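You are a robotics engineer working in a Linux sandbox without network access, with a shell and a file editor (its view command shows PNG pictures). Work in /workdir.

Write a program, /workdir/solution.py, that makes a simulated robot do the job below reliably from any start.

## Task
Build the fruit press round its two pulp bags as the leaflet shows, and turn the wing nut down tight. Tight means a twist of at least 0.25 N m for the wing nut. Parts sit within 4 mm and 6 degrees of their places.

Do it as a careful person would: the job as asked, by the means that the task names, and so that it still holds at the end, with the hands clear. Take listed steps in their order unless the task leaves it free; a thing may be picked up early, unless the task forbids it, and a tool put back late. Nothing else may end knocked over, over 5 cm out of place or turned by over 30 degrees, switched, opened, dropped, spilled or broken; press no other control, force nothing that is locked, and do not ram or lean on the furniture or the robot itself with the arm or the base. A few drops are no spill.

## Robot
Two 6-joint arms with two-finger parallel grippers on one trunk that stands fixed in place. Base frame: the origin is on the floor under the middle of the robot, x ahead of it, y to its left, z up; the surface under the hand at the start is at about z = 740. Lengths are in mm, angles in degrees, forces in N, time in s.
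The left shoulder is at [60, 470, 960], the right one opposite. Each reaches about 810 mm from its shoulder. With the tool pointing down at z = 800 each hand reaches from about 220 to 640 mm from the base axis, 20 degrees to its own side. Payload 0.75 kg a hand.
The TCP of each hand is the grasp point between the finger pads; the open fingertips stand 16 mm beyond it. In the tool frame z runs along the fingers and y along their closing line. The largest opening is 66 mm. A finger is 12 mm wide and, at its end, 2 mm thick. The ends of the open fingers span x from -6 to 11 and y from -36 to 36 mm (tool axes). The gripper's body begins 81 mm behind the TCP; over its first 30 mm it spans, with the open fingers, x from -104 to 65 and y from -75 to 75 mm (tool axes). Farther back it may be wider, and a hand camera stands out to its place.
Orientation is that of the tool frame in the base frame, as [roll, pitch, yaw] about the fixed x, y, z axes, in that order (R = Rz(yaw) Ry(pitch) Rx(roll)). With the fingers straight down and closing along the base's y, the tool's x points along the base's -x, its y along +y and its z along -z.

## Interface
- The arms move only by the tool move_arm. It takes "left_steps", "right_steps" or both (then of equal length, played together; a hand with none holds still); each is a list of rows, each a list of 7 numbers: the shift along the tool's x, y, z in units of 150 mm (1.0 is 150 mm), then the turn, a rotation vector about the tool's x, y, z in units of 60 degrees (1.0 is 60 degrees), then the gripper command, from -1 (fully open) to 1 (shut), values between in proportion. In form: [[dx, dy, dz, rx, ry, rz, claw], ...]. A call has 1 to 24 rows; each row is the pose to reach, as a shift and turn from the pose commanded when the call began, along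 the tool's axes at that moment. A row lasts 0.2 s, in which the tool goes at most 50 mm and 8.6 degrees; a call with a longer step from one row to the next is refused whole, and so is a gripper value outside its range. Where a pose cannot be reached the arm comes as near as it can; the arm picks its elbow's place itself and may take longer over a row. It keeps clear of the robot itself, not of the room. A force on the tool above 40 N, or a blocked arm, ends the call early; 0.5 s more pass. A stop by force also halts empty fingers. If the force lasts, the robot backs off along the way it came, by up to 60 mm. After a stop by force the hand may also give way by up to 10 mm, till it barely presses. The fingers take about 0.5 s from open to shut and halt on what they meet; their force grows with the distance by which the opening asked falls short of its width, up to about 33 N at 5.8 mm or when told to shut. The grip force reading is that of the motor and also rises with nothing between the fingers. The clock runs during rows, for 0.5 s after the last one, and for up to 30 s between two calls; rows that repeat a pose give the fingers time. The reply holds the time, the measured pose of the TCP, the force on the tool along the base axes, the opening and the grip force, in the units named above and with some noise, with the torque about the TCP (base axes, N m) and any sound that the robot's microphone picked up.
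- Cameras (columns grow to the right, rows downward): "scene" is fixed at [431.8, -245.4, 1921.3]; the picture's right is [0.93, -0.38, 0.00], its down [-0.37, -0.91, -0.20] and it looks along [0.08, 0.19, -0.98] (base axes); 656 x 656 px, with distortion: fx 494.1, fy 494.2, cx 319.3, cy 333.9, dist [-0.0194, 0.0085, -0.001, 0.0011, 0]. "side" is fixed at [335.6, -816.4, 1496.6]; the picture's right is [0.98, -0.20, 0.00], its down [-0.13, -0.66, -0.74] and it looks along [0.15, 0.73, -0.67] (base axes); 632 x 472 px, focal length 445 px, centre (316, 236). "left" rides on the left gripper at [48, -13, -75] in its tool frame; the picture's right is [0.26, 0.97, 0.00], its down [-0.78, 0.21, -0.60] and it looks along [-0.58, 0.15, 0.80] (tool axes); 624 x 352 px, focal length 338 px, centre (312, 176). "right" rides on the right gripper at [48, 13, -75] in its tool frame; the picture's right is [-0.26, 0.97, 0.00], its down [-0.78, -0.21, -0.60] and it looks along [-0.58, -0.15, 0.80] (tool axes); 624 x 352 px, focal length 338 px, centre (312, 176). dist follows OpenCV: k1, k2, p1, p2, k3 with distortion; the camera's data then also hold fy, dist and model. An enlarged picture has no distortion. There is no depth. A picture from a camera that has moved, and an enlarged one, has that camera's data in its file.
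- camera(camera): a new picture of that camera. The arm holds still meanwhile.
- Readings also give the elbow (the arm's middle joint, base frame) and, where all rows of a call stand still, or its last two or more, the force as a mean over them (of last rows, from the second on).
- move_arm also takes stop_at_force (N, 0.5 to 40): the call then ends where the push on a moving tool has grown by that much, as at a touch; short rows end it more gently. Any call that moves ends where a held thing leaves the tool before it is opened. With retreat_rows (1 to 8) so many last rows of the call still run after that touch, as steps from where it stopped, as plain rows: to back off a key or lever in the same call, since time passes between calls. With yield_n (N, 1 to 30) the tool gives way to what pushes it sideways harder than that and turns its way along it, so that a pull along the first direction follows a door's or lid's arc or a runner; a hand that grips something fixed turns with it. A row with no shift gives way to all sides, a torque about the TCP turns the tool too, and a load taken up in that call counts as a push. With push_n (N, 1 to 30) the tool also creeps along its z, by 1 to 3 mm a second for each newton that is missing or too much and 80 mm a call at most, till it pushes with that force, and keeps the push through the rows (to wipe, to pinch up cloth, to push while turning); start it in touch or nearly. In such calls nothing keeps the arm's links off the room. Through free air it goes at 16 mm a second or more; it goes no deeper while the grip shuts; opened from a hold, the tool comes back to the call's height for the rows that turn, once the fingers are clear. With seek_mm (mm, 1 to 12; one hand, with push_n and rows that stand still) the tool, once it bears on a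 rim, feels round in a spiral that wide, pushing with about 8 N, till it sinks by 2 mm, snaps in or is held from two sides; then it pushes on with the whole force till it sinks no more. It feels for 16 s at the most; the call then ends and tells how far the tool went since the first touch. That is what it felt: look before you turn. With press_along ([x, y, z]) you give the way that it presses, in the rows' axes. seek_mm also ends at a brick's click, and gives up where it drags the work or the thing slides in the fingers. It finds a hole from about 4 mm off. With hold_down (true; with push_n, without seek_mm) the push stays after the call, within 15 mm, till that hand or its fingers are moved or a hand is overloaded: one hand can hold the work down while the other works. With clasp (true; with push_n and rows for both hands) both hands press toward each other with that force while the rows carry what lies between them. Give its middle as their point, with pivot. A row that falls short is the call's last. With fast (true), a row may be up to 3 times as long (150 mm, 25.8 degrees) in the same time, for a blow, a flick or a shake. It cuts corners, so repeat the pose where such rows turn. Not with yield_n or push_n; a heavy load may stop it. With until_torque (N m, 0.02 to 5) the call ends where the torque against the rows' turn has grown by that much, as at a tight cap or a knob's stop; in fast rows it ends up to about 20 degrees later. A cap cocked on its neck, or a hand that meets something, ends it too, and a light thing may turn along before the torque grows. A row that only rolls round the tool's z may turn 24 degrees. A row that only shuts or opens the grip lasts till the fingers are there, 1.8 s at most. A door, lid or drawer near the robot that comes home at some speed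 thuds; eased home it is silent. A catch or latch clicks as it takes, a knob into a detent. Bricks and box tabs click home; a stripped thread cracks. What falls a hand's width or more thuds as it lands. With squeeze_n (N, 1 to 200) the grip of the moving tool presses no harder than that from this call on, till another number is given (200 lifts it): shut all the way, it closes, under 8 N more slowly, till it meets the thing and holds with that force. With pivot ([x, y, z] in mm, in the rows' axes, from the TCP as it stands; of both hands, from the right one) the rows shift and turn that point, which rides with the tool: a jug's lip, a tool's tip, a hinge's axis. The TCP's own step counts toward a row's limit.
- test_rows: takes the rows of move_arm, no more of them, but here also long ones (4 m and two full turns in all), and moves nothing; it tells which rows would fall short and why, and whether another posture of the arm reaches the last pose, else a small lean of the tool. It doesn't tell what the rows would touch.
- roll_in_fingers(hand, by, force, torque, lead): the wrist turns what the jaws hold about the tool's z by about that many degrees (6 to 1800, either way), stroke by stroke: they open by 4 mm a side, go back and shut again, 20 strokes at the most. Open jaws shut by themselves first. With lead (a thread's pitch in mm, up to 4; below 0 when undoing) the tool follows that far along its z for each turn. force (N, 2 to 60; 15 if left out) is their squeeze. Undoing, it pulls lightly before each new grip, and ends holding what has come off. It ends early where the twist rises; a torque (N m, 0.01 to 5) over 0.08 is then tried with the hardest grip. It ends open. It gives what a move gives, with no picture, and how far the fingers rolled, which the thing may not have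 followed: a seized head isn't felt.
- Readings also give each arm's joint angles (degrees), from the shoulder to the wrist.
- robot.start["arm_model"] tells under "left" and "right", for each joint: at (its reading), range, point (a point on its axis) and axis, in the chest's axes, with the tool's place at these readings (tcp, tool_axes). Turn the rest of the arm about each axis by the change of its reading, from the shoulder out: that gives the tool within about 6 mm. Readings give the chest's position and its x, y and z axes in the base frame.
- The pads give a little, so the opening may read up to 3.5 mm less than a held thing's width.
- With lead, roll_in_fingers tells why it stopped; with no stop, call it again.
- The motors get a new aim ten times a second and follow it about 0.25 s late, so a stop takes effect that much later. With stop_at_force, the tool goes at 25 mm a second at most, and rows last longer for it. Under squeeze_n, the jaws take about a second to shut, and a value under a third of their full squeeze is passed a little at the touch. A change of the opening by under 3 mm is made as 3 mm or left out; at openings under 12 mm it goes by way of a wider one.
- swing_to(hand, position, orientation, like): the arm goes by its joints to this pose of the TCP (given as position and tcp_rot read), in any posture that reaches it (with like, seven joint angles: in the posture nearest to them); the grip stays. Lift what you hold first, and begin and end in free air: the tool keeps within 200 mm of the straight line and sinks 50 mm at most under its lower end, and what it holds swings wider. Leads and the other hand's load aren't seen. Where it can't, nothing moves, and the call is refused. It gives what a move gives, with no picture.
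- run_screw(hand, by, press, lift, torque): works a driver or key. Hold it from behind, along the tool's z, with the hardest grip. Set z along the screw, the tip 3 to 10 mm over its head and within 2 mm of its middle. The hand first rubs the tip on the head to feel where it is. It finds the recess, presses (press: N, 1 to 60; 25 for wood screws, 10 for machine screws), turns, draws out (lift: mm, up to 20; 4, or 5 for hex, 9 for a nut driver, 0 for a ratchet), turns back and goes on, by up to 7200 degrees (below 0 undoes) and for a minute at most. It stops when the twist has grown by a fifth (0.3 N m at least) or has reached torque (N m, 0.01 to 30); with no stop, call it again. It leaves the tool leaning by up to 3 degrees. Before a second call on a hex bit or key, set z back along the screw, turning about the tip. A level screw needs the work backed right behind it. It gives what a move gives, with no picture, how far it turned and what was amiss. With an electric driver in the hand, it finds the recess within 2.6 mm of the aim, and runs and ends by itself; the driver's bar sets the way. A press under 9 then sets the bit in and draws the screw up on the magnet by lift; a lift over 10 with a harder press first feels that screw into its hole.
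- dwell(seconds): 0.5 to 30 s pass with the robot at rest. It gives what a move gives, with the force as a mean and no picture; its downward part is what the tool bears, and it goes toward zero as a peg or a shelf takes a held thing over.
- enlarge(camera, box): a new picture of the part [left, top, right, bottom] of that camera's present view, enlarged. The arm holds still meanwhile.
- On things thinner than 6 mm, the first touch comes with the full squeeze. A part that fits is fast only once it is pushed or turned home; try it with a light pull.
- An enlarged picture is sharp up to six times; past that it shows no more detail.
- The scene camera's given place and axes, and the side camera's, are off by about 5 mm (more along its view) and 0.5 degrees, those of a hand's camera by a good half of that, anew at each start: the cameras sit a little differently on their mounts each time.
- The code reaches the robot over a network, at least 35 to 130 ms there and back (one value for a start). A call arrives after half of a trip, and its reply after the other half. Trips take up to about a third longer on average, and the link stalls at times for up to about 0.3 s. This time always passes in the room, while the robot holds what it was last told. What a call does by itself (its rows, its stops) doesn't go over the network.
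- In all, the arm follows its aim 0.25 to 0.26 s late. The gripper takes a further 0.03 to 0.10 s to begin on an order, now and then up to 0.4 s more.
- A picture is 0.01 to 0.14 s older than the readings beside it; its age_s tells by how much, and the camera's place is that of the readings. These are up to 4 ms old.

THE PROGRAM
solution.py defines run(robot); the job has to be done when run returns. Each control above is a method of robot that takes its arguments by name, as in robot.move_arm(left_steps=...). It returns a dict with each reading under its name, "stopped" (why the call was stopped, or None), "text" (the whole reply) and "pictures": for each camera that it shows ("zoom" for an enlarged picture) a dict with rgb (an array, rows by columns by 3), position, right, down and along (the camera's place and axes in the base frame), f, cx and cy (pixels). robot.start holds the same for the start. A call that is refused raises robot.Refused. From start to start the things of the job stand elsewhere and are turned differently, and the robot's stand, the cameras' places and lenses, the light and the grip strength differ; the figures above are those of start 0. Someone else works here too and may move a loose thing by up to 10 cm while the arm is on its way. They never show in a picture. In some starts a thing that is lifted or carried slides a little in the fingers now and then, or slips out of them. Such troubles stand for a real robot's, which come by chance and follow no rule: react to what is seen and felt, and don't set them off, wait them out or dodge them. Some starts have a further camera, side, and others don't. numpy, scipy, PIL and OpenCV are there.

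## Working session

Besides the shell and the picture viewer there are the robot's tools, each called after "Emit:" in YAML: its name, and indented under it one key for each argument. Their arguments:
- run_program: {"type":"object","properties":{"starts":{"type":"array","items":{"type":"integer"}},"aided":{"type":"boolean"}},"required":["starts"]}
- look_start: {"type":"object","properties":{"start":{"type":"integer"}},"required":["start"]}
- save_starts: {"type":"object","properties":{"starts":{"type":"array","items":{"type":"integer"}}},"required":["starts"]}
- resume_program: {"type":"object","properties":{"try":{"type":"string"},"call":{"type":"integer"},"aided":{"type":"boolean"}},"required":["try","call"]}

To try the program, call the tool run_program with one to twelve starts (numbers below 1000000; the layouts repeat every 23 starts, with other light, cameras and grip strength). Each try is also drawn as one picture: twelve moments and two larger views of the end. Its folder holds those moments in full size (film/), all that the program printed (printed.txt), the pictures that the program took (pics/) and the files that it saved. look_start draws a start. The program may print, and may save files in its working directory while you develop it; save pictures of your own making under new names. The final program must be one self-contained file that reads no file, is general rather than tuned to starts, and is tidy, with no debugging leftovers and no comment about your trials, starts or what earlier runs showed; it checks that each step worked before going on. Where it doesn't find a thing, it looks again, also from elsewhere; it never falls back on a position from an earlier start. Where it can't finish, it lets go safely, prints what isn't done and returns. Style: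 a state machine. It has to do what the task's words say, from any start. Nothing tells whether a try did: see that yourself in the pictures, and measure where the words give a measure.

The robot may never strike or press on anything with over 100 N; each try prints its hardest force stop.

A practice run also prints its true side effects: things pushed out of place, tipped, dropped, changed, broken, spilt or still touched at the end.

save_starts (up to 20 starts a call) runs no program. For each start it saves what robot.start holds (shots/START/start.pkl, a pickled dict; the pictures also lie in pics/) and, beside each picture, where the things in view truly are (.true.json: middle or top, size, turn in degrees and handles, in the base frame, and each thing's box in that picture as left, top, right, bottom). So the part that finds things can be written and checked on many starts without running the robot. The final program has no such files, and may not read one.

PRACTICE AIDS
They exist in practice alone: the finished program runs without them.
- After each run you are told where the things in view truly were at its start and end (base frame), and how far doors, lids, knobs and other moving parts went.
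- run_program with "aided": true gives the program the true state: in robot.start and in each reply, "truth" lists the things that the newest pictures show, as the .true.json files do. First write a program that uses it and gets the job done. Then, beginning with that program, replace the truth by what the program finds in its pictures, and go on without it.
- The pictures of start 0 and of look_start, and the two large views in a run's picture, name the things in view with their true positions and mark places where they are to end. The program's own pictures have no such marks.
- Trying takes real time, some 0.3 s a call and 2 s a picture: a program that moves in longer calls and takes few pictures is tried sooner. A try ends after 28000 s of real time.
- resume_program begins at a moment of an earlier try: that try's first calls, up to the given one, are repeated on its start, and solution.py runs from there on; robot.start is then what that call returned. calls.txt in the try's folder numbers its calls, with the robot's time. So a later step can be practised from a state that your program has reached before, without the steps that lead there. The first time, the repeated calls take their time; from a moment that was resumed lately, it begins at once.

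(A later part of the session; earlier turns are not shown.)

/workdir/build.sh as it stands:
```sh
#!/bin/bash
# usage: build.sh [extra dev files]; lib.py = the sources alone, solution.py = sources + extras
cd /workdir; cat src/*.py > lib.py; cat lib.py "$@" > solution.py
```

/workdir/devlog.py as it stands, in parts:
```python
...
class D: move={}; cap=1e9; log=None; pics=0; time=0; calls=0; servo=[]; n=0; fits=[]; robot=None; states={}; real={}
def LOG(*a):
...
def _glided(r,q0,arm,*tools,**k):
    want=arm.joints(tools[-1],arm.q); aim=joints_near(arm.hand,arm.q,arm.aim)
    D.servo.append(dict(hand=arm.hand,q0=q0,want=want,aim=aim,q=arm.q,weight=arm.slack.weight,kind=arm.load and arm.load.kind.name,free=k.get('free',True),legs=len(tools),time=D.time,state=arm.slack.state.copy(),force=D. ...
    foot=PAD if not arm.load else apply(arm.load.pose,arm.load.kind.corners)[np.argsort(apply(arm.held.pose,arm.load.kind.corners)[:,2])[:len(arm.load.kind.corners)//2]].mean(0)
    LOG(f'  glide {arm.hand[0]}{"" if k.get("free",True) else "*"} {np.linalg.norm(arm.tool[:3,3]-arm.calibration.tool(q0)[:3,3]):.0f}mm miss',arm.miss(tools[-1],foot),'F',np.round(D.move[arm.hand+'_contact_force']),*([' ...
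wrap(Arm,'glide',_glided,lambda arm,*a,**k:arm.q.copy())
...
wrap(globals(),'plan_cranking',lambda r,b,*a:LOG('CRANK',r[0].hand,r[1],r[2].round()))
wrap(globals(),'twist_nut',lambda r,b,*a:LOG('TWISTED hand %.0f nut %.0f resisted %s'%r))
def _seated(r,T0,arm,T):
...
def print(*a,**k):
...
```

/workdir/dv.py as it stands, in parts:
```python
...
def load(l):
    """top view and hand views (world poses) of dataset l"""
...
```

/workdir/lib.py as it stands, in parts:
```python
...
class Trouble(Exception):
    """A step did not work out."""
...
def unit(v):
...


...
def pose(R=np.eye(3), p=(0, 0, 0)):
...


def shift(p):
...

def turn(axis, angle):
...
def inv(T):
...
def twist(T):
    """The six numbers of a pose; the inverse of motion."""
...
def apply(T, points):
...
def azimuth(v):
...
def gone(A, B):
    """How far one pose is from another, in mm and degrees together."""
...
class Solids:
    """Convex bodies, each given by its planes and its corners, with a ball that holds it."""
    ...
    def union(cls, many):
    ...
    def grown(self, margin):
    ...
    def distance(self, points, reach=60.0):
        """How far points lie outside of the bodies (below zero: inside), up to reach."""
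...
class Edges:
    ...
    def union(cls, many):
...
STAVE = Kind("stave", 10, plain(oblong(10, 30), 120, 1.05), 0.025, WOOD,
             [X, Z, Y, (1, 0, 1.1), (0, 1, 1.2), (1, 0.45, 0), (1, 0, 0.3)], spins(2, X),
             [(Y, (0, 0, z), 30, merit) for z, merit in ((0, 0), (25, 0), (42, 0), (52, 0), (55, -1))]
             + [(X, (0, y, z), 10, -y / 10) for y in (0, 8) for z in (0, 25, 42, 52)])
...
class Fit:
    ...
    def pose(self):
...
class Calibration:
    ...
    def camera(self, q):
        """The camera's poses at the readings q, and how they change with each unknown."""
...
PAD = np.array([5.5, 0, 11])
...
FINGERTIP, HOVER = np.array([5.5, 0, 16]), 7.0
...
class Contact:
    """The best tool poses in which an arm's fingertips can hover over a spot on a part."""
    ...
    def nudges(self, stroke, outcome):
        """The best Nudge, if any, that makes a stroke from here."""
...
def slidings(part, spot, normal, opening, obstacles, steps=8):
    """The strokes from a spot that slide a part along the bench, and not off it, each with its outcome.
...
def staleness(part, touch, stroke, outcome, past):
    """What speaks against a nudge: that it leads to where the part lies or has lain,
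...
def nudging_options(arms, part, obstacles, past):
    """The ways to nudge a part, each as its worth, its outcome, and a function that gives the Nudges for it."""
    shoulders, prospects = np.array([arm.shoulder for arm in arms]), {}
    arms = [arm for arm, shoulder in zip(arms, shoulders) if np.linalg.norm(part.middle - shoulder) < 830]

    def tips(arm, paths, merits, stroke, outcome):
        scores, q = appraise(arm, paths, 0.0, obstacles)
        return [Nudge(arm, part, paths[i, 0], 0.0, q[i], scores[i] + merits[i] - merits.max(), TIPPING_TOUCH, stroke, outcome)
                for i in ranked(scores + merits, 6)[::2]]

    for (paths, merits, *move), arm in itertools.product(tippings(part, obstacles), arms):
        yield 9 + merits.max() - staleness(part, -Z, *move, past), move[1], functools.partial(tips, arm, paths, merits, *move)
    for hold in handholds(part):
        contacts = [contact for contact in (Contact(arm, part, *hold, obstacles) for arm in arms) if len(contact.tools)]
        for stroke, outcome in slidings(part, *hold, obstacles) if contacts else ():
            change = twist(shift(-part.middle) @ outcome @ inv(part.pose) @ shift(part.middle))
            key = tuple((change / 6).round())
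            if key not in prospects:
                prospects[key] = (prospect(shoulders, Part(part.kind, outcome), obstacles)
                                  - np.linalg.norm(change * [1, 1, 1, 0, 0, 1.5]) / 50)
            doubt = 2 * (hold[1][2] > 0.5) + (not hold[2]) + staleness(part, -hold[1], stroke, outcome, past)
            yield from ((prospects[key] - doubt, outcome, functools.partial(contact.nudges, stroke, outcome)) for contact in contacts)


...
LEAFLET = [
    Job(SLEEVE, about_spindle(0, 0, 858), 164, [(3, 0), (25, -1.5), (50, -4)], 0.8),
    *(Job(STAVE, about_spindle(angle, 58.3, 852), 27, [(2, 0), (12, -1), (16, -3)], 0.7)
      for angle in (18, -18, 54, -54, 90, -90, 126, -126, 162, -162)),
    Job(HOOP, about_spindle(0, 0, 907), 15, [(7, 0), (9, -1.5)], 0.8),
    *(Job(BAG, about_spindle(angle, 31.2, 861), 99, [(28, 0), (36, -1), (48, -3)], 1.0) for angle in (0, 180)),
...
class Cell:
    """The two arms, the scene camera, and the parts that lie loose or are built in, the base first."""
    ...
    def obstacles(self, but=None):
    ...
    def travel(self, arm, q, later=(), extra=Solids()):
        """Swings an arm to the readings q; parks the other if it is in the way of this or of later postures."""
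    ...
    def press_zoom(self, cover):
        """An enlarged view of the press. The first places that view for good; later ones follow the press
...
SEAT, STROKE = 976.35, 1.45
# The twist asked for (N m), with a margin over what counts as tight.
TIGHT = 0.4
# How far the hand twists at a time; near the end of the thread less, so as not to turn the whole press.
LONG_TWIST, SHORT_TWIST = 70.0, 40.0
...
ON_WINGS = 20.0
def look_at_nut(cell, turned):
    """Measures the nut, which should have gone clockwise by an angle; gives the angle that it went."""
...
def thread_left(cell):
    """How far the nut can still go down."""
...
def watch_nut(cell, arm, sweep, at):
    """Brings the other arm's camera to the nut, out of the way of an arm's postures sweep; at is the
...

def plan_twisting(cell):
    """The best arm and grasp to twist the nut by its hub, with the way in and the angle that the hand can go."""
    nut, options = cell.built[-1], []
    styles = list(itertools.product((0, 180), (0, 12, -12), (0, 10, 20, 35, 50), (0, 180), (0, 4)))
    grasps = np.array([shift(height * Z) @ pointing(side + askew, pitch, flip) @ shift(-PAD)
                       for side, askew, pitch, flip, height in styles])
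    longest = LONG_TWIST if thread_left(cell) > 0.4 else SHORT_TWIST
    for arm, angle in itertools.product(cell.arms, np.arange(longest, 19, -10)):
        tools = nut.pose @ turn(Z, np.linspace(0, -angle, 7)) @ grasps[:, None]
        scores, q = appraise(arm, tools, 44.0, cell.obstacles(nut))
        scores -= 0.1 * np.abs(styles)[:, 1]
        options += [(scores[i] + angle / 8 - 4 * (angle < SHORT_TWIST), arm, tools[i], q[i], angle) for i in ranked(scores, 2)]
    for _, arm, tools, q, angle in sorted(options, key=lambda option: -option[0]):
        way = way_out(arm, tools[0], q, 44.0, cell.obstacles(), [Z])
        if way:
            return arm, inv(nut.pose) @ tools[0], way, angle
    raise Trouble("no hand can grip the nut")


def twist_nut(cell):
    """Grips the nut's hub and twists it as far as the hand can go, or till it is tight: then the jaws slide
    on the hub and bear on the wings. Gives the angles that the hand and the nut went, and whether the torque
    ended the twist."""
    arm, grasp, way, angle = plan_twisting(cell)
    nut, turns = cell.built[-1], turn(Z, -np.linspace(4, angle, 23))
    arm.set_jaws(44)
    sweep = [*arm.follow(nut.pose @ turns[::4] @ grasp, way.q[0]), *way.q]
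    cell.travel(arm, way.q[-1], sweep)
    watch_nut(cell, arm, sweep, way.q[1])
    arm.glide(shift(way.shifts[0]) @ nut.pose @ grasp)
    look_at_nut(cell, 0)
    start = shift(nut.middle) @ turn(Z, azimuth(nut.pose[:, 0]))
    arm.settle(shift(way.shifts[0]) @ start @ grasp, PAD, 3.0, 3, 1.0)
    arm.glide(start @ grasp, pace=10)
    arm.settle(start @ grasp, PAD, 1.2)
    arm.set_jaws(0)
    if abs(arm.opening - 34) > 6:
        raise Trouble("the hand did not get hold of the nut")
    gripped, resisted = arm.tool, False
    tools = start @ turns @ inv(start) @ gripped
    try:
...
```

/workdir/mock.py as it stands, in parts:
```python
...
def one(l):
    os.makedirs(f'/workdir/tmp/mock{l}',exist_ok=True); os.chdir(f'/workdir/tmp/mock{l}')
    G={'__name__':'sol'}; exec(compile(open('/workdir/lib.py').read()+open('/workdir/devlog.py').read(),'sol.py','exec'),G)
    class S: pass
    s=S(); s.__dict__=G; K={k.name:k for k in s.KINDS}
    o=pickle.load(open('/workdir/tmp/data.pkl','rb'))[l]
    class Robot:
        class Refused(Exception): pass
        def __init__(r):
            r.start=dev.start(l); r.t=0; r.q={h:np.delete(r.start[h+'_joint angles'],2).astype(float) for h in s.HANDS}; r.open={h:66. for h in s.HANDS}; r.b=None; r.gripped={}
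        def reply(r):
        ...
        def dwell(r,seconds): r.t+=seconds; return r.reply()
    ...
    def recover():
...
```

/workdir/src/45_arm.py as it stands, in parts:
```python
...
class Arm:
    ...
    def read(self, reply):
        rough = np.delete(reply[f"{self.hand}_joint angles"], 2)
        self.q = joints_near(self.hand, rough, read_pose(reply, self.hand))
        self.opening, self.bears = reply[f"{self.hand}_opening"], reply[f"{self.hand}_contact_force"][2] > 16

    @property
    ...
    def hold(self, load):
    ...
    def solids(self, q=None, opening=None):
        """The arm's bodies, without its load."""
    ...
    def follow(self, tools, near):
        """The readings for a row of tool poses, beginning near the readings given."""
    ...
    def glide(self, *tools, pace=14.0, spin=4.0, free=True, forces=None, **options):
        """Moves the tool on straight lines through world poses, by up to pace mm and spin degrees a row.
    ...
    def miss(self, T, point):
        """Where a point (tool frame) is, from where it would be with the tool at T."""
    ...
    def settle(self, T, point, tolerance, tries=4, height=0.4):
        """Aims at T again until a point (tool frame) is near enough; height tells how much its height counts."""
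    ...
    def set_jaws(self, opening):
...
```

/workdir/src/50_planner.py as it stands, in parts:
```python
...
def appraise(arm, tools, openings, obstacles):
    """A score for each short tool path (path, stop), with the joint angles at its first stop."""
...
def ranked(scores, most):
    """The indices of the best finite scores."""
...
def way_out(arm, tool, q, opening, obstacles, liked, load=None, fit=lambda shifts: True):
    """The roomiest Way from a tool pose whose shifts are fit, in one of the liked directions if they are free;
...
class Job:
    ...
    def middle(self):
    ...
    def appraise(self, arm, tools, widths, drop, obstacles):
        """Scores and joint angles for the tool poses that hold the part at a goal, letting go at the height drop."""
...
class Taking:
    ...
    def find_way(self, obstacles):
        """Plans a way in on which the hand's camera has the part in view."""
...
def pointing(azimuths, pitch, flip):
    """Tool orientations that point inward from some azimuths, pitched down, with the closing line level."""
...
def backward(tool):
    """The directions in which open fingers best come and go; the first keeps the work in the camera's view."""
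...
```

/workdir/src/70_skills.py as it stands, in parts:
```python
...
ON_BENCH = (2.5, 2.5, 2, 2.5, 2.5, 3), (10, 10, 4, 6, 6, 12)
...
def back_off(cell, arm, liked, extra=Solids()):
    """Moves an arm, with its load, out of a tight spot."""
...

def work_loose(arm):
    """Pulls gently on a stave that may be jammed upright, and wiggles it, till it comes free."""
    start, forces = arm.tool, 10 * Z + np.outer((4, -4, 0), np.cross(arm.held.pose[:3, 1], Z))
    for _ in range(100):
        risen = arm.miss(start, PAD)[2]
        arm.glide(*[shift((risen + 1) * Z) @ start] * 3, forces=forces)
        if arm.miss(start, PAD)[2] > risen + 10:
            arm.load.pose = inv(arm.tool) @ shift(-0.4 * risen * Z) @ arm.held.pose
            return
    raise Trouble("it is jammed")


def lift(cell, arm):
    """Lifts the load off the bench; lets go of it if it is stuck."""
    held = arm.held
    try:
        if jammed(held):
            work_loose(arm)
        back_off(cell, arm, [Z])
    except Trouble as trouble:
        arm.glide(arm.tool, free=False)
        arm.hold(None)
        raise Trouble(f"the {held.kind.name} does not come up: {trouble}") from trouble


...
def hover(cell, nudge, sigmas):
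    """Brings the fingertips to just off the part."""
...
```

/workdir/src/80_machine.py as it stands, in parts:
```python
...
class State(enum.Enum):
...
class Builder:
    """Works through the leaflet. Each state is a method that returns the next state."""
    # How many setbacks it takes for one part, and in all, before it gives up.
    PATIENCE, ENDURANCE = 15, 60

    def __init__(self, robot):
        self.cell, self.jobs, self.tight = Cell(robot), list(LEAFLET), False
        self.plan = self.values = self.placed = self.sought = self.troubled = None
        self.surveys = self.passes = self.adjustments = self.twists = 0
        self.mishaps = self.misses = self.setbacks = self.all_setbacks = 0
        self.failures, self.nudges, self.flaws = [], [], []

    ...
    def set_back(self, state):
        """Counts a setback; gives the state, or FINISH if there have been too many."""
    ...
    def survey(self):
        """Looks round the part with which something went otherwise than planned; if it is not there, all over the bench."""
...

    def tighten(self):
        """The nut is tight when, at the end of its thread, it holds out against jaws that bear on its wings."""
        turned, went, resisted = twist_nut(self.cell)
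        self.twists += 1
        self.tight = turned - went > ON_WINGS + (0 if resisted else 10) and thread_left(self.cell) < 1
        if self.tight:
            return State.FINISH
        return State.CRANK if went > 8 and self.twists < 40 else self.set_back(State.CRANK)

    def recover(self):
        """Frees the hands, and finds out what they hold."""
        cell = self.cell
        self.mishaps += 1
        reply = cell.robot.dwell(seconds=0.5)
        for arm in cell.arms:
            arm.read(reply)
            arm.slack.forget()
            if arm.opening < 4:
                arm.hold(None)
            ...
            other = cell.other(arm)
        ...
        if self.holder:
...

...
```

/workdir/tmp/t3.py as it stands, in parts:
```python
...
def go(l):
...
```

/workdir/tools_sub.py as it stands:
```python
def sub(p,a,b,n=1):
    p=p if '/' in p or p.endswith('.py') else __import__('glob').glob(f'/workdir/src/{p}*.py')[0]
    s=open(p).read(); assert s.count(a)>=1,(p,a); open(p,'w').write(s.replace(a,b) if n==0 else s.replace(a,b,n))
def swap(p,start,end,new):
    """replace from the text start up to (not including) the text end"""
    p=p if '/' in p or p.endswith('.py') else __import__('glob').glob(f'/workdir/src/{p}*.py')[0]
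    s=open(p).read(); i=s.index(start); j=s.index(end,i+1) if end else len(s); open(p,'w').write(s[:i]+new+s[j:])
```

```bash
cd /workdir; grep -n "^def gone" -A4 src/*.py; cat > tmp/ed.py <<'E'
from tools_sub import *
swap('70','def work_loose(arm):','def lift(cell, arm):','''def work_loose(arm):
    """Pulls gently and steadily on a stave that may be jammed upright, till it has crept free."""
    start, risen = arm.tool, 0.0
    for _ in range(100):
        arm.glide(shift((risen + 1) * Z) @ start, forces=10 * Z)
        arm.read(arm.robot.dwell(seconds=2))
        before, risen = risen, arm.miss(start, PAD)[2]
        if risen > min(before + 10, 45):
            return
    raise Trouble("it is jammed")


''')
sub('45','''        self.opening, self.bears = reply[f"{self.hand}_opening"], reply[f"{self.hand}_contact_force"][2] > 16
''','''        self.opening, self.torque = reply[f"{self.hand}_opening"], reply[f"{self.hand}_moment"][2]
        self.bears = reply[f"{self.hand}_contact_force"][2] > 16
''')
sub('75','''# The twist asked for (N m), with a margin over what counts as tight.
TIGHT = 0.4
''','''# The twist asked for (N m), with a margin over what counts as tight, and the most that friction adds to its reading.
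TIGHT, FRICTION = 0.4, 0.35
''')
swap('75','def plan_twisting(cell):',None,'''def plan_twisting(cell):
    """The best arm and grasp to twist the nut by its hub, with the way in and the angle that the hand can go.
    Jaws that come askew toward the wings get to bear on them sooner."""
    nut, options = cell.built[-1], []
    styles = np.array(list(itertools.product((0, 180), (0, 12, -12), (0, 10, 20, 35, 50), (0, 180), (0, 4))))
    side, askew, pitch, flip, height = styles.T
    grasps = shift(np.outer(height, Z)) @ pointing(side + askew, pitch, flip) @ shift(-PAD)
    longest = LONG_TWIST if thread_left(cell) > 0.4 else SHORT_TWIST
    for arm, angle in itertools.product(cell.arms, np.arange(longest, 19, -10)):
        tools = nut.pose @ turn(Z, np.linspace(0, -angle, 7)) @ grasps[:, None]
        scores, q = appraise(arm, tools, 44.0, cell.obstacles(nut))
        scores += angle / 8 - 4 * (angle - askew < SHORT_TWIST) - 0.1 * np.abs(askew)
        options += [(scores[i], arm, tools[i], q[i], angle) for i in ranked(scores, 2)]
    for _, arm, tools, q, angle in sorted(options, key=lambda option: -option[0]):
        way = way_out(arm, tools[0], q, 44.0, cell.obstacles(), [Z])
        if way:
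            return arm, inv(nut.pose) @ tools[0], way, angle
    raise Trouble("no hand can grip the nut")


def wring(cell, arm, tools, watched):
    """Takes the hand that grips the nut through tool poses; tells whether the nut held out before the last.
    The watched poses come one by one, so as to stop when the press begins to turn along."""
    press = cell.press
    try:
        arm.glide(tools[0], spin=2, free=False)
        arm.glide(*tools[~watched][1:], spin=6, free=False, until_torque=TIGHT)
        for tool in tools[watched]:
            arm.glide(tool, free=False)
            cell.press_zoom(Solids.union(each.solids() for each in cell.arms).grown(2))
            if arm.torque > TIGHT + FRICTION or gone(press, cell.press) > 1.5:
                return True
    except Stopped as stop:
        return "torque" in str(stop)
    return False


def twist_nut(cell, snug):
    """Grips the nut's hub and twists it as far as the hand can go; with care, if the nut is snug.
    Gives the angle that the nut went, and whether it is now snug and tight. It is snug when, at the end of
    its thread, the jaws slide on the hub, and tight when it holds out against jaws that bear on its wings."""
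    arm, grasp, way, angle = plan_twisting(cell)
    nut, angles = cell.built[-1], np.arange(4, angle + 0.1, 1.2 if snug else (angle - 4) / 22)
    turns, to_wings = turn(Z, -angles), ON_WINGS + azimuth(grasp[:3, 1]) % 180 - 90
    arm.set_jaws(44)
    sweep = [*arm.follow(nut.pose @ turns[::4] @ grasp, way.q[0]), *way.q]
    cell.travel(arm, way.q[-1], sweep)
    watch_nut(cell, arm, sweep, way.q[1])
    arm.glide(shift(way.shifts[0]) @ nut.pose @ grasp)
    look_at_nut(cell, 0)
    start = shift(nut.middle) @ turn(Z, azimuth(nut.pose[:, 0]))
    arm.settle(shift(way.shifts[0]) @ start @ grasp, PAD, 3.0, 3, 1.0)
    arm.glide(start @ grasp, pace=10)
    arm.settle(start @ grasp, PAD, 1.2)
    arm.set_jaws(0)
    if abs(arm.opening - 34) > 6:
        raise Trouble("the hand did not get hold of the nut")
    gripped = arm.tool
    resisted = wring(cell, arm, start @ turns @ inv(start) @ gripped, snug & (angles > to_wings))
    turned = -twist(arm.tool @ inv(gripped))[5]
    if resisted or snug or arm.opening > 35:
        arm.glide(start @ turn(Z, 4) @ inv(start) @ arm.tool, free=False)
    arm.set_jaws(max(arm.opening, 34) + 12)
    back_off(cell, arm, [Z])
    went = look_at_nut(cell, turned)
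    snug = thread_left(cell) < 1 and (resisted or turned - went > 5)
    return went, snug, snug and turned - went > to_wings + (0 if resisted else 10)
''')
swap('80','    def tighten(self):','    def recover(self):','''    def tighten(self):
        went, self.snug, self.tight = twist_nut(self.cell, self.snug)
        self.twists += 1
        if self.tight:
            return State.FINISH
        return State.CRANK if went > 8 and self.twists < 40 else self.set_back(State.CRANK)

''')
sub('80','''        self.cell, self.jobs, self.tight = Cell(robot), list(LEAFLET), False
''','''        self.cell, self.jobs, self.snug, self.tight = Cell(robot), list(LEAFLET), False, False
''')
sub('80','PATIENCE, ENDURANCE = 15, 60','PATIENCE, ENDURANCE = 20, 70')
sub('devlog.py',"LOG('TWISTED hand %.0f nut %.0f resisted %s'%r)","LOG('TWISTED nut %.0f snug %s tight %s'%r)")
sub('devlog.py',"if 'until_torque' in k else []","if sys._getframe(2).f_code.co_name=='wring' else []")
E
PYTHONPATH=. python tmp/ed.py; grep -n "moment\|contact_force" mock.py | head; (KIND=stave timeout 550 ./py tmp/t3.py 1 4 5 8 14 15 17 18 22 | cut -c1-330)
```

```text
src/10_geometry.py:106:def gone(A, B):
src/10_geometry.py-107-    """How far one pose is from another, in mm and degrees together."""
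src/10_geometry.py-108-    return np.linalg.norm(twist(inv(A) @ B))
src/10_geometry.py-109-
src/10_geometry.py-110-
17:                T=s.forward(h,r.q[h]); d.update({h+'_position':T[:3,3],h+'_tcp_rot':s.Rotation.from_matrix(T[:3,:3]).as_euler('xyz',degrees=True),h+'_joint angles':np.insert(r.q[h],2,0),h+'_opening':r.open[h],h+'_contact_force':[0,0,0],h+'_moment':[0,0,0],h+'_finger_force':0})
1 stave [110 144 757]ax[-0.3 -0.9 0 ] [111 296 757]ax[-0.1 -1 -0 ]
 side l tip[115 224 757] dir[0.5 -0.1 -0.8] q3 64 stroke[33 89 0] to [115 375 757] ax[0.4 -0.9 0 ] sc 3.1F 1s -> take 12 lean False
1 stave [110 144 757]ax[-0.3 -0.9 0 ]
 top l tip[92 95 769] dir[0.4 -0.4 -0.8] q3 43 stroke[0 20 0] to [110 164 757] ax[-0.3 -0.9 0 ] sc -16.2 5s
 side l tip[67 126 757] dir[0.4 -0.4 -0.8] q3 56 stroke[20 -1 -0] to [123 168 754] ax[-0.2 -1 0.1] sc -20.0 5s
 top l tip[136 217 762] dir[0.5 -0 -0.8] q3 50 stroke[39 119 0] to [162 286 745] ax[-0.2 -1 0 ] sc -15.4 24s
 top l tip[171 336 757] dir[0.5 -0.1 -0.8] q3 51 stroke[-20 62 0] to [142 348 745] ax[-0.2 -1 -0 ] sc -9.7 23s
 side l tip[136 276 745] dir[0.5 0.1 -0.8] q3 54 stroke[-14 124 0] to [147 468 752] ax[-0.5 -0.9 0.1] sc -1.5F 1s -> take 9 lean False
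4 stave [-224 131 752]ax[-0 1 0]
 side l tip[-220 59 755] dir[-0 -0 -1] q3 83 stroke[28 91 0] to [-223 214 755] ax[-0.4 0.9 -0.1] sc 9.3F 1s -> take 14 lean False
5 stave [-45 135 757]ax[0.8 -0.6 0 ]
 side l tip[-23 152 758] dir[0.2 -0.3 -0.9] q3 58 stroke[-89 -32 -0] to [-134 102 757] ax[0.9 -0.5 0 ] sc 8.9F 2s -> take 10 lean False
8 stave [99 -133 758]ax[0.9 -0.3 0 ]
 top r tip[51 -117 770] dir[0.5 0.2 -0.8] q3 55 stroke[-119 -39 0] to [-20 -172 757] ax[0.9 -0.3 0 ] sc 1.1F 1s -> take 19 lean False
14 stave [135 348 745]ax[0 -1 -0]
 top l tip[134 399 757] dir[0.2 -0 -1 ] q3 61 stroke[0 65 0] to [135 413 745] ax[0 -1 0] sc 1.1F 1s -> take 8 lean False
15 stave [20 131 757]ax[-1 -0.1 0 ] [131 180 752]ax[-0.1 -1 -0 ]
 top l tip[18 132 769] dir[0.2 -0.1 -1 ] q3 60 stroke[-125 0 0] to [-105 131 757] ax[-1 -0.1 -0 ] sc 6.7F 2s -> take 13 lean False
15 stave [131 180 752]ax[-0.1 -1 -0 ]
 top l tip[135 178 763] dir[0.4 -0.4 -0.8] q3 60 stroke[39 119 0] to [169 299 745] ax[-0.1 -1 0 ] sc -7.4 25s
 side l tip[173 226 745] dir[0.5 -0.2 -0.8] q3 54 stroke[33 89 0] to [173 378 745] ax[0.4 -0.9 0 ] sc 4.9F 2s -> take 9 lean False
17 stave [-44 140 757]ax[0.4 -0.9 0 ] [121 226 754]ax[0 -1 -0]
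 side l tip[-16 143 759] dir[0.1 -0.1 -1 ] q3 74 stroke[-117 -45 -0] to [-159 101 757] ax[0 -1 0] sc 9.0F 2s -> take 12 lean False
17 stave [121 226 754]ax[0 -1 -0]
 top l tip[129 277 763] dir[0.4 -0 -0.9] q3 64 stroke[20 62 0] to [141 288 745] ax[0 -1 0] sc -3.0 32s
 side l tip[149 216 745] dir[0.5 -0.2 -0.8] q3 60 stroke[28 91 0] to [141 367 752] ax[0.5 -0.9 -0.1] sc 8.8F 1s -> take 11 lean False
18 stave [77 101 766]ax[1 -0.3 -0.1] [103 139 758]ax[-0.9 -0.4 0 ]
 side l tip[7 116 773] dir[0.1 -0.5 -0.8] q3 74 stroke[38 11 0] to [112 101 766] ax[0.9 -0.5 -0.1] sc 1.4 7s -> take 12 lean False
22 stave [31 130 757]ax[-1 -0.1 0 ] [126 366 753]ax[0 -1 0]
 top l tip[29 131 769] dir[0 -0.2 -1 ] q3 70 stroke[-125 0 0] to [-94 130 757] ax[-1 -0.1 -0 ] sc 6.7F 3s -> take 12 lean False
22 stave [126 366 753]ax[0 -1 0]
 top l tip[101 326 765] dir[0.3 0.2 -0.9] q3 74 stroke[80 52 0] to [177 417 745] ax[0.6 -0.8 -0 ] sc 5.1F 2s -> take 12 lean False
```

```bash
cd /workdir; cat > tmp/ed.py <<'E'
from tools_sub import *
sub('52','''            doubt = 2 * (hold[1][2] > 0.5) + (not hold[2]) + staleness(part, -hold[1], stroke, outcome, past)
            yield from ((prospects[key] - doubt, outcome, functools.partial(contact.nudges, stroke, outcome)) for contact in contacts)
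''','''            worth = prospects[key] - doubt - staleness(part, -hold[1], stroke, outcome, past)
            yield from ((worth, outcome, functools.partial(contact.nudges, stroke, outcome)) for contact in contacts)
''')
sub('52','''        contacts = [contact for contact in (Contact(arm, part, *hold, obstacles) for arm in arms) if len(contact.tools)]
''','''        contacts = [contact for contact in (Contact(arm, part, *hold, obstacles) for arm in arms) if len(contact.tools)]
        # On a part's top the fingertips tend to slide, the more so if it has been tried already.
        doubt = (not hold[2]) + (hold[1][2] > 0.5) * (5 + 2 * sum(old.touch[2] < -3 for old in past))
''')
E
PYTHONPATH=. python tmp/ed.py; (KIND=stave timeout 570 ./py tmp/t3.py 1 8 14 15 17 22 | cut -c1-330)
```

```text
1 stave [110 144 757]ax[-0.3 -0.9 0 ] [111 296 757]ax[-0.1 -1 -0 ]
 side l tip[115 224 757] dir[0.5 -0.1 -0.8] q3 64 stroke[33 89 0] to [115 375 757] ax[0.4 -0.9 0 ] sc 3.1F 2s -> take 12 lean False
1 stave [110 144 757]ax[-0.3 -0.9 0 ]
 top l tip[92 95 769] dir[0.4 -0.4 -0.8] q3 43 stroke[0 20 0] to [110 164 757] ax[-0.3 -0.9 0 ] sc -19.2 7s
 side l tip[92 94 757] dir[0.4 -0.4 -0.8] q3 45 stroke[7 19 0] to [115 183 757] ax[-0.3 -0.9 0 ] sc -17.4 5s
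 side l tip[105 238 758] dir[0.5 -0.2 -0.8] q3 63 stroke[40 -1 -0] to [137 186 753] ax[-0.6 -0.8 0.1] sc -19.4 8s
 side l tip[97 126 760] dir[0.5 -0.2 -0.8] q3 50 stroke[36 88 0] to [184 265 745] ax[-0.8 -0.6 0 ] sc -11.2 18s
 top l tip[142 233 757] dir[0.5 -0.1 -0.8] q3 51 stroke[0 125 0] to [184 390 745] ax[-0.8 -0.6 0 ] sc -9.7 15s -> take 7 lean False
8 stave [99 -133 758]ax[0.9 -0.3 0 ]
 top r tip[51 -117 770] dir[0.5 0.2 -0.8] q3 55 stroke[-119 -39 0] to [-20 -172 757] ax[0.9 -0.3 0 ] sc -1.9F 1s -> take 19 lean False
14 stave [135 348 745]ax[0 -1 -0]
 top l tip[134 399 757] dir[0.2 -0 -1 ] q3 61 stroke[0 65 0] to [135 413 745] ax[0 -1 0] sc -1.9F 1s -> take 8 lean False
15 stave [20 131 757]ax[-1 -0.1 0 ] [131 180 752]ax[-0.1 -1 -0 ]
 top l tip[18 132 769] dir[0.2 -0.1 -1 ] q3 60 stroke[-125 0 0] to [-105 131 757] ax[-1 -0.1 -0 ] sc 3.7F 2s -> take 13 lean False
15 stave [131 180 752]ax[-0.1 -1 -0 ]
 top l tip[135 178 763] dir[0.4 -0.4 -0.8] q3 60 stroke[39 119 0] to [169 299 745] ax[-0.1 -1 0 ] sc -10.4 35s
 side l tip[173 226 745] dir[0.5 -0.2 -0.8] q3 54 stroke[33 89 0] to [173 378 745] ax[0.4 -0.9 0 ] sc 4.9F 1s -> take 9 lean False
17 stave [-44 140 757]ax[0.4 -0.9 0 ] [121 226 754]ax[0 -1 -0]
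 side l tip[-16 143 759] dir[0.1 -0.1 -1 ] q3 74 stroke[-117 -45 -0] to [-159 101 757] ax[0 -1 0] sc 9.0F 2s -> take 12 lean False
17 stave [121 226 754]ax[0 -1 -0]
 top l tip[129 277 763] dir[0.4 -0 -0.9] q3 64 stroke[20 62 0] to [141 288 745] ax[0 -1 0] sc -6.0 24s
 side l tip[149 216 745] dir[0.5 -0.2 -0.8] q3 60 stroke[28 91 0] to [141 367 752] ax[0.5 -0.9 -0.1] sc 8.8F 1s -> take 11 lean False
22 stave [31 130 757]ax[-1 -0.1 0 ] [126 366 753]ax[0 -1 0]
 top l tip[101 326 765] dir[0.3 0.2 -0.9] q3 74 stroke[80 52 0] to [177 417 745] ax[0.6 -0.8 -0 ] sc 5.1F 2s -> take 12 lean False
22 stave [31 130 757]ax[-1 -0.1 0 ]
 top l tip[29 131 769] dir[0 -0.2 -1 ] q3 70 stroke[-125 0 0] to [-94 130 757] ax[-1 -0.1 -0 ] sc 3.7F 2s -> take 12 lean False
```

```bash
cd /workdir; for s in 116 130 137 129; do echo == $s; W=175 ./st 27 $s | grep -A3 NUDGE | grep -v "SURVEY\|^--\|PUT\|HAND_OVER\|REFUSED" ; done
```

```text
== 116
646s c496 NUDGE side stave[111 296 757] left tip[112 224 758] dir[0.36,-0.09,-0.93] stroke[7 125 0] to[108 420 757] score -2.5
735s c541 PICK stave[69 357 802] left w30 pad[0 0 25] dir[0.52,0.05,-0.86] q[12 40 80 -18 30 24] then right score 8.2 skew 0
881s c640 NUDGE side stave[110 144 757] left tip[71 116 757] dir[0.49,-0.24,-0.84] stroke[20 -1 -0] to[126 147 754] score -21.0
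955s c686 NUDGE top stave[128 143 751] left tip[135 193 762] dir[0.49,-0.23,-0.84] stroke[39 119 0] to[166 262 745] score -17.7
1048s c731 NUDGE top stave[156 233 745] left tip[156 284 757] dir[0.52,-0.16,-0.84] stroke[0 125 0] to[156 358 745] score -12.0
1141s c778 NUDGE top stave[160 266 745] left tip[157 317 758] dir[0.54,0.05,-0.84] stroke[-20 62 0] to[140 328 745] score -11.0
1219s c817 NUDGE side stave[151 292 746] left tip[175 346 747] dir[0.53,-0.12,-0.84] stroke[-38 -14 -0] to[133 277 753] score -6.8
1296s c857 NUDGE side stave[131 291 745] left tip[140 219 744] dir[0.53,-0.13,-0.84] stroke[18 62 0] to[131 347 753] score -2.7
1378s c898 NUDGE side stave[145 354 746] left tip[155 283 745] dir[0.54,-0.07,-0.84] stroke[25 92 0] to[141 433 745] score 1.1
1438s c939 NUDGE side stave[163 442 744] left tip[184 497 745] dir[0.54,-0.0,-0.84] stroke[-65 -7 -0] to[131 439 745] score 5.9
1505s c980 PICK stave[124 443 745] left w30 pad[3 0 -53] dir[0.41,-0.26,-0.88] q[-9 50 76 31 36 -62] then None score 11.0 skew 0
1768s c1169 NUDGE side bag[-31 -476 759] right tip[-76 -434 757] dir[0.27,-0.26,-0.93] stroke[32 -56 -0] to[1 -533 759] score 4.9
1838s c1216 NUDGE side bag[13 -514 758] right tip[-31 -470 753] dir[0.49,-0.49,-0.72] stroke[35 -19 -0] to[48 -533 759] score 5.3
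1899s c1256 NUDGE TIP bag[40 -540 760] right tip[23 -524 790] dir[0.38,-0.37,-0.85] stroke[-60 59 -0] to[-2 -499 779] score 13.7
1943s c1291 PICK bag[-28 -478 785] right w39 pad[0 0 31] dir[0.3,0.19,-0.94] q[-1 28 101 18 38 -63] then left score 6.5 skew 0
1957s c1297 PRINT PICK: the bag is not where it was
== 130
736s c575 NUDGE top stave[20 131 757] left tip[18 132 769] dir[0.04,-0.19,-0.98] stroke[-125 0 0] to[-105 131 757] score 6.1
781s c596 PRINT NUDGE: the left arm has run into something
783s c598 STOPPED row 3 (left hand): the force on the tool passed its limit at 40 N (the readings are from after the stop)
783s c598 PRINT RECOVER: the left arm stopped: stopped in row 3 (left hand): the force on the tool passed its limit at 40 N (the readings are from after the stop); the command
907s c691 NUDGE top stave[-7 128 757] left tip[-8 129 769] dir[-0.03,-0.19,-0.98] stroke[-95 0 0] to[-102 128 757] score 5.8
972s c733 PICK stave[-39 118 757] left w30 pad[3 -0 53] dir[0.17,-0.06,-0.98] q[49 41 86 -8 42 -121] then None score 16.7 skew 0
1030s c771 NUDGE top stave[131 180 751] left tip[135 178 762] dir[0.36,-0.41,-0.84] stroke[39 119 0] to[170 299 745] score -7.4
1123s c817 NUDGE top stave[121 181 754] left tip[129 232 764] dir[0.37,-0.05,-0.93] stroke[29 90 0] to[150 271 745] score -5.0
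1193s c854 NUDGE top stave[122 182 754] left tip[130 233 763] dir[0.33,-0.18,-0.93] stroke[29 90 0] to[151 272 745] score -13.3
1277s c896 NUDGE top stave[122 183 753] left tip[130 233 762] dir[0.33,-0.18,-0.93] stroke[29 90 0] to[151 273 745] score -21.5
1314s c901 PRINT NUDGE: the stave is not where it was
1342s c928 PICK stave[195 208 754] left w30 pad[3 -0 1] dir[0.58,-0.34,-0.74] q[22 64 51 -167 -26 123] then right score -3.6 skew 29
1369s c939 PRINT PICK: a pose is out of the left arm's reach
1403s c968 NUDGE top stave[197 208 745] left tip[198 260 757] dir[0.5,-0.22,-0.84] stroke[-56 77 0] to[141 285 745] score -6.4
1493s c1014 PICK stave[-239 -107 799] right w10 pad[0 0 52] dir[-0.32,-0.19,-0.93] q[55 35 82 6 82 56] then None score 15.7 skew 0
1523s c1022 PRINT PICK: the right hand did not get hold of the stave
1588s c1080 NUDGE top stave[-235 311 745] left tip[-236 309 757] dir[-0.09,-0.54,-0.84] stroke[0 95 0] to[-235 406 745] score 6.8
1665s c1121 PICK stave[183 208 757] left w10 pad[0 0 52] dir[0.46,-0.52,-0.72] q[13 61 57 47 31 -93] then None score 8.0 skew 26
1695s c1132 EXAMINE stave 
== 137
622s c513 NUDGE top stave[31 130 758] left tip[29 131 770] dir[0.17,-0.09,-0.98] stroke[-125 0 0] to[-94 130 757] score 6.8
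686s c556 PICK stave[-4 131 757] left w30 pad[2 -0 54] dir[0.65,0.04,-0.76] q[49 35 114 90 -32 128] then None score 15.9 skew 0
736s c596 NUDGE top stave[126 366 752] left tip[102 415 763] dir[0.76,-0.32,-0.57] stroke[91 -27 -0] to[176 347 745] score 4.5
806s c647 PICK stave[150 362 744] left w30 pad[3 -0 25] dir[0.09,-0.01,-1.0] q[7 63 45 -4 66 -104] then None score 5.7 skew 0
== 129
830s c641 NUDGE side stave[135 348 744] left tip[130 420 746] dir[0.27,-0.26,-0.93] stroke[1 -125 -0] to[146 225 745] score 0.7
899s c691 PICK stave[-155 434 812] left w10 pad[0 -0 52] dir[-0.19,0.06,-0.98] q[-5 9 118 -5 62 -2] then None score 16.7 skew 0
917s c697 PRINT PICK: the stave is not where it was
1037s c786 NUDGE side stave[131 215 745] left tip[139 143 746] dir[0.36,-0.11,-0.93] stroke[28 91 0] to[131 294 754] score 4.1
1096s c830 PICK stave[148 318 747] left w30 pad[3 -0 52] dir[0.23,0.03,-0.97] q[13 61 48 -6 56 117] then None score 10.0 skew 0
```

```bash
cd /workdir; cat > tmp/m_drag.py <<'E'
def drag2(nudge, stroke, press, pace):
    arm, force = nudge.arm, -Z * press
    touching = shift(nudge.touch) @ nudge.tool
    arm.glide(touching, pace=6, forces=force)
    start = arm.tool
    for bit in (.5, 1):
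        arm.glide(shift(stroke * bit) @ start, pace=pace, forces=force)
    went=arm.miss(start,FINGERTIP)
    arm.glide(arm.tool, forces=force)
    arm.glide(arm.tool, shift(-nudge.touch) @ arm.tool, forces=0 * Z)
    return went
def main(b):
    D.cap=480
    b.start(); b.survey(); c=b.cell; rng=np.random.default_rng(int(c.robot.start['pictures']['scene']['rgb'].astype(int).sum()))
    arm=c.arms[0]; base=arm.calibration.base
    def truth(part):
        r=c.robot.camera(camera='left'); T=[t for t in r['truth'] if t['name']=='stave']; p=apply(inv(base),part.middle[None])[0]
        t=min(T,key=lambda t:np.linalg.norm(np.array(t['centre'])-p)); return np.array(t['centre']),t['yaw']
    staves=[p for p in c.loose if p.kind is STAVE and abs(p.pose[2,0])>.98 and p.middle[1]>60 and p.middle[0]<100]
    staves.sort(key=lambda p:-c.obstacles(p).distance(p.points,60).min())
    staves=staves[:2]; LOG('STAVES',[p.middle.round() for p in staves]); home=[p.middle.copy() for p in staves]
    for i in range(40):
        k=(i//4)%len(staves); part=staves[k]; obstacles=c.obstacles(part)
        spot=part.middle+5*Z; opts=[(s,o) for s,o in slidings(part,spot,Z,0.,obstacles.grown(6)) if abs(np.linalg.norm(s)-40)<1 and abs(o[2,3]-part.middle[2])<1.5]
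        opts.sort(key=lambda so:np.linalg.norm(so[1][:3,3]-home[k])-25*abs(unit(so[0])@part.pose[:3,2]))
        contact=Contact(arm,part,spot,Z,0.,obstacles)
        steep=rng.integers(2)
        sel=contact.tools[(contact.tools[:,2,2]<-.95)==steep]
        if len(sel): contact.tools=sel
        nudge=next((n for s,o in opts for n in contact.nudges(s,o) if n.find_way(obstacles)),None)
        if not nudge: LOG('NONE'); continue
        press,pace=rng.choice([1.5,4,8,12]),rng.choice([2,6,14])
        try:
            hover(c,nudge,ON_BENCH); p0,y0=truth(part)
            went=drag2(nudge,nudge.stroke,press,pace)
            back_off(c,arm,backward(arm.tool)); p1,y1=truth(part)
        except Trouble as e:
            LOG('TROUBLE',e); b.recover(); continue
        d=base[:3,:3]@(p1-p0); w=unit(nudge.stroke)
        LOG(f'DRAG press {press} pace {pace} dirz {nudge.tool[2,2]:.2f} fwd {nudge.tool[:3,2]@w:.2f} xw {nudge.tool[:3,0]@w:.2f} along {abs(w@part.pose[:3,2]):.2f} z {part.middle[2]:.0f} finger {went@w:.1f} part {d@w:.1f} share {d@w/(went@w):.2f}')
        m=part.middle; part.pose=shift(d+m)@turn(Z,(y1-y0+90)%180-90)@shift(-m)@part.pose
E
./build.sh devlog.py tmp/m_drag.py; python - <<'E'
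import json,glob
for l in range(23):
    d=json.load(open(f'/workdir/shots/{l}/pics/000_scene.true.json'))
    d=d if isinstance(d,list) else d['things']
    s=[t for t in d if t['name']=='spindle sleeve'][0]['centre']
    print(l,[(round(t['centre'][0]-s[0]-165),round(t['centre'][1]-s[1]-155),t['centre'][2]) for t in d if t['name']=='stave' and t['centre'][2]<760 and t['centre'][0]-s[0]-165<100])
E
```

```text
0 [(60, 500, 745.0), (-56, 318, 757.0), (-186, -76, 757.0), (-76, 406, 757.0), (22, 414, 757.0)]
1 [(63, 501, 745.0), (-189, 46, 757.0), (-191, 318, 757.0), (15, 401, 757.0), (-74, 399, 757.0)]
2 [(74, 466, 752.0), (-12, 133, 757.0), (-157, 42, 757.0), (-169, 347, 757.0), (-90, 398, 757.0)]
3 [(80, 392, 757.0), (-188, 81, 757.0), (-93, 353, 757.0), (15, 512, 745.0), (-58, 458, 753.0), (-186, 19, 757.0)]
4 [(81, 127, 757.0), (-224, 131, 752.0), (-88, 188, 757.0), (-180, 155, 757.0), (64, 442, 755.0)]
5 [(-38, 439, 755.0), (63, 476, 757.0), (5, 393, 757.0), (-122, 348, 757.0), (-196, 61, 757.0), (-124, 429, 757.0), (-176, 126, 757.0), (86, 428, 758.0), (-45, 135, 757.0)]
6 [(-65, 130, 757.0), (-4, 423, 757.0), (-180, 42, 757.0), (-205, 126, 757.0), (-66, 399, 757.0)]
7 [(-31, 130, 757.0), (-61, 418, 757.0), (-164, 84, 757.0), (78, 138, 757.0), (-131, 133, 757.0)]
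8 [(-29, 436, 756.0), (-160, 114, 757.0), (-68, 378, 757.0), (99, -133, 757.0), (8, 512, 755.0)]
9 [(78, 513, 745.0), (-122, 467, 745.0), (-163, 106, 757.0), (-35, 384, 757.0), (1, 136, 757.0), (-112, 377, 757.0)]
10 [(-110, 390, 757.0), (-142, 134, 757.0), (-188, 29, 757.0), (-33, 142, 757.0), (8, 491, 745.0), (-37, 352, 757.0)]
11 [(-151, 360, 757.0), (-161, 3, 757.0), (-100, 138, 757.0), (-34, 425, 757.0)]
12 [(-99, 178, 757.0), (-187, 107, 757.0), (-43, 355, 757.0), (-156, -8, 757.0)]
13 [(-178, 89, 757.0), (47, 413, 757.0), (-127, 371, 757.0), (-21, 512, 755.0), (-81, 132, 757.0), (-41, 372, 757.0)]
14 [(40, 463, 753.0), (-188, 208, 757.0), (-157, -59, 757.0), (-58, 250, 757.0), (-180, 122, 757.0)]
15 [(-64, 450, 759.0), (20, 131, 757.0), (-44, 250, 757.0), (-70, 360, 757.0), (-8, 511, 745.0)]
16 [(-87, 349, 757.0), (-158, 8, 757.0), (-149, 91, 757.0), (-43, 145, 757.0), (-48, 409, 757.0), (64, 383, 757.0), (-190, 44, 757.0)]
17 [(-172, 78, 757.0), (-44, 140, 757.0), (-65, 351, 757.0), (-184, 126, 757.0)]
18 [(-115, 386, 757.0), (-124, -129, 757.0), (16, 396, 757.0), (-183, 105, 757.0)]
19 [(-26, 410, 757.0), (-64, 133, 757.0), (-143, 369, 757.0), (99, 405, 757.0), (-207, 132, 757.0)]
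20 [(-48, 151, 757.0), (-66, 413, 757.0), (-162, 50, 757.0), (-65, 359, 757.0), (5, 509, 755.0), (-194, 68, 757.0)]
21 [(-91, 138, 757.0), (-158, 121, 757.0), (-193, -17, 757.0), (31, 474, 752.0), (80, 445, 754.0), (-37, 158, 757.0), (-53, 411, 757.0)]
22 [(-24, 397, 757.0), (31, 130, 757.0), (-133, 141, 757.0), (-181, 131, 757.0), (50, 437, 756.0)]
```

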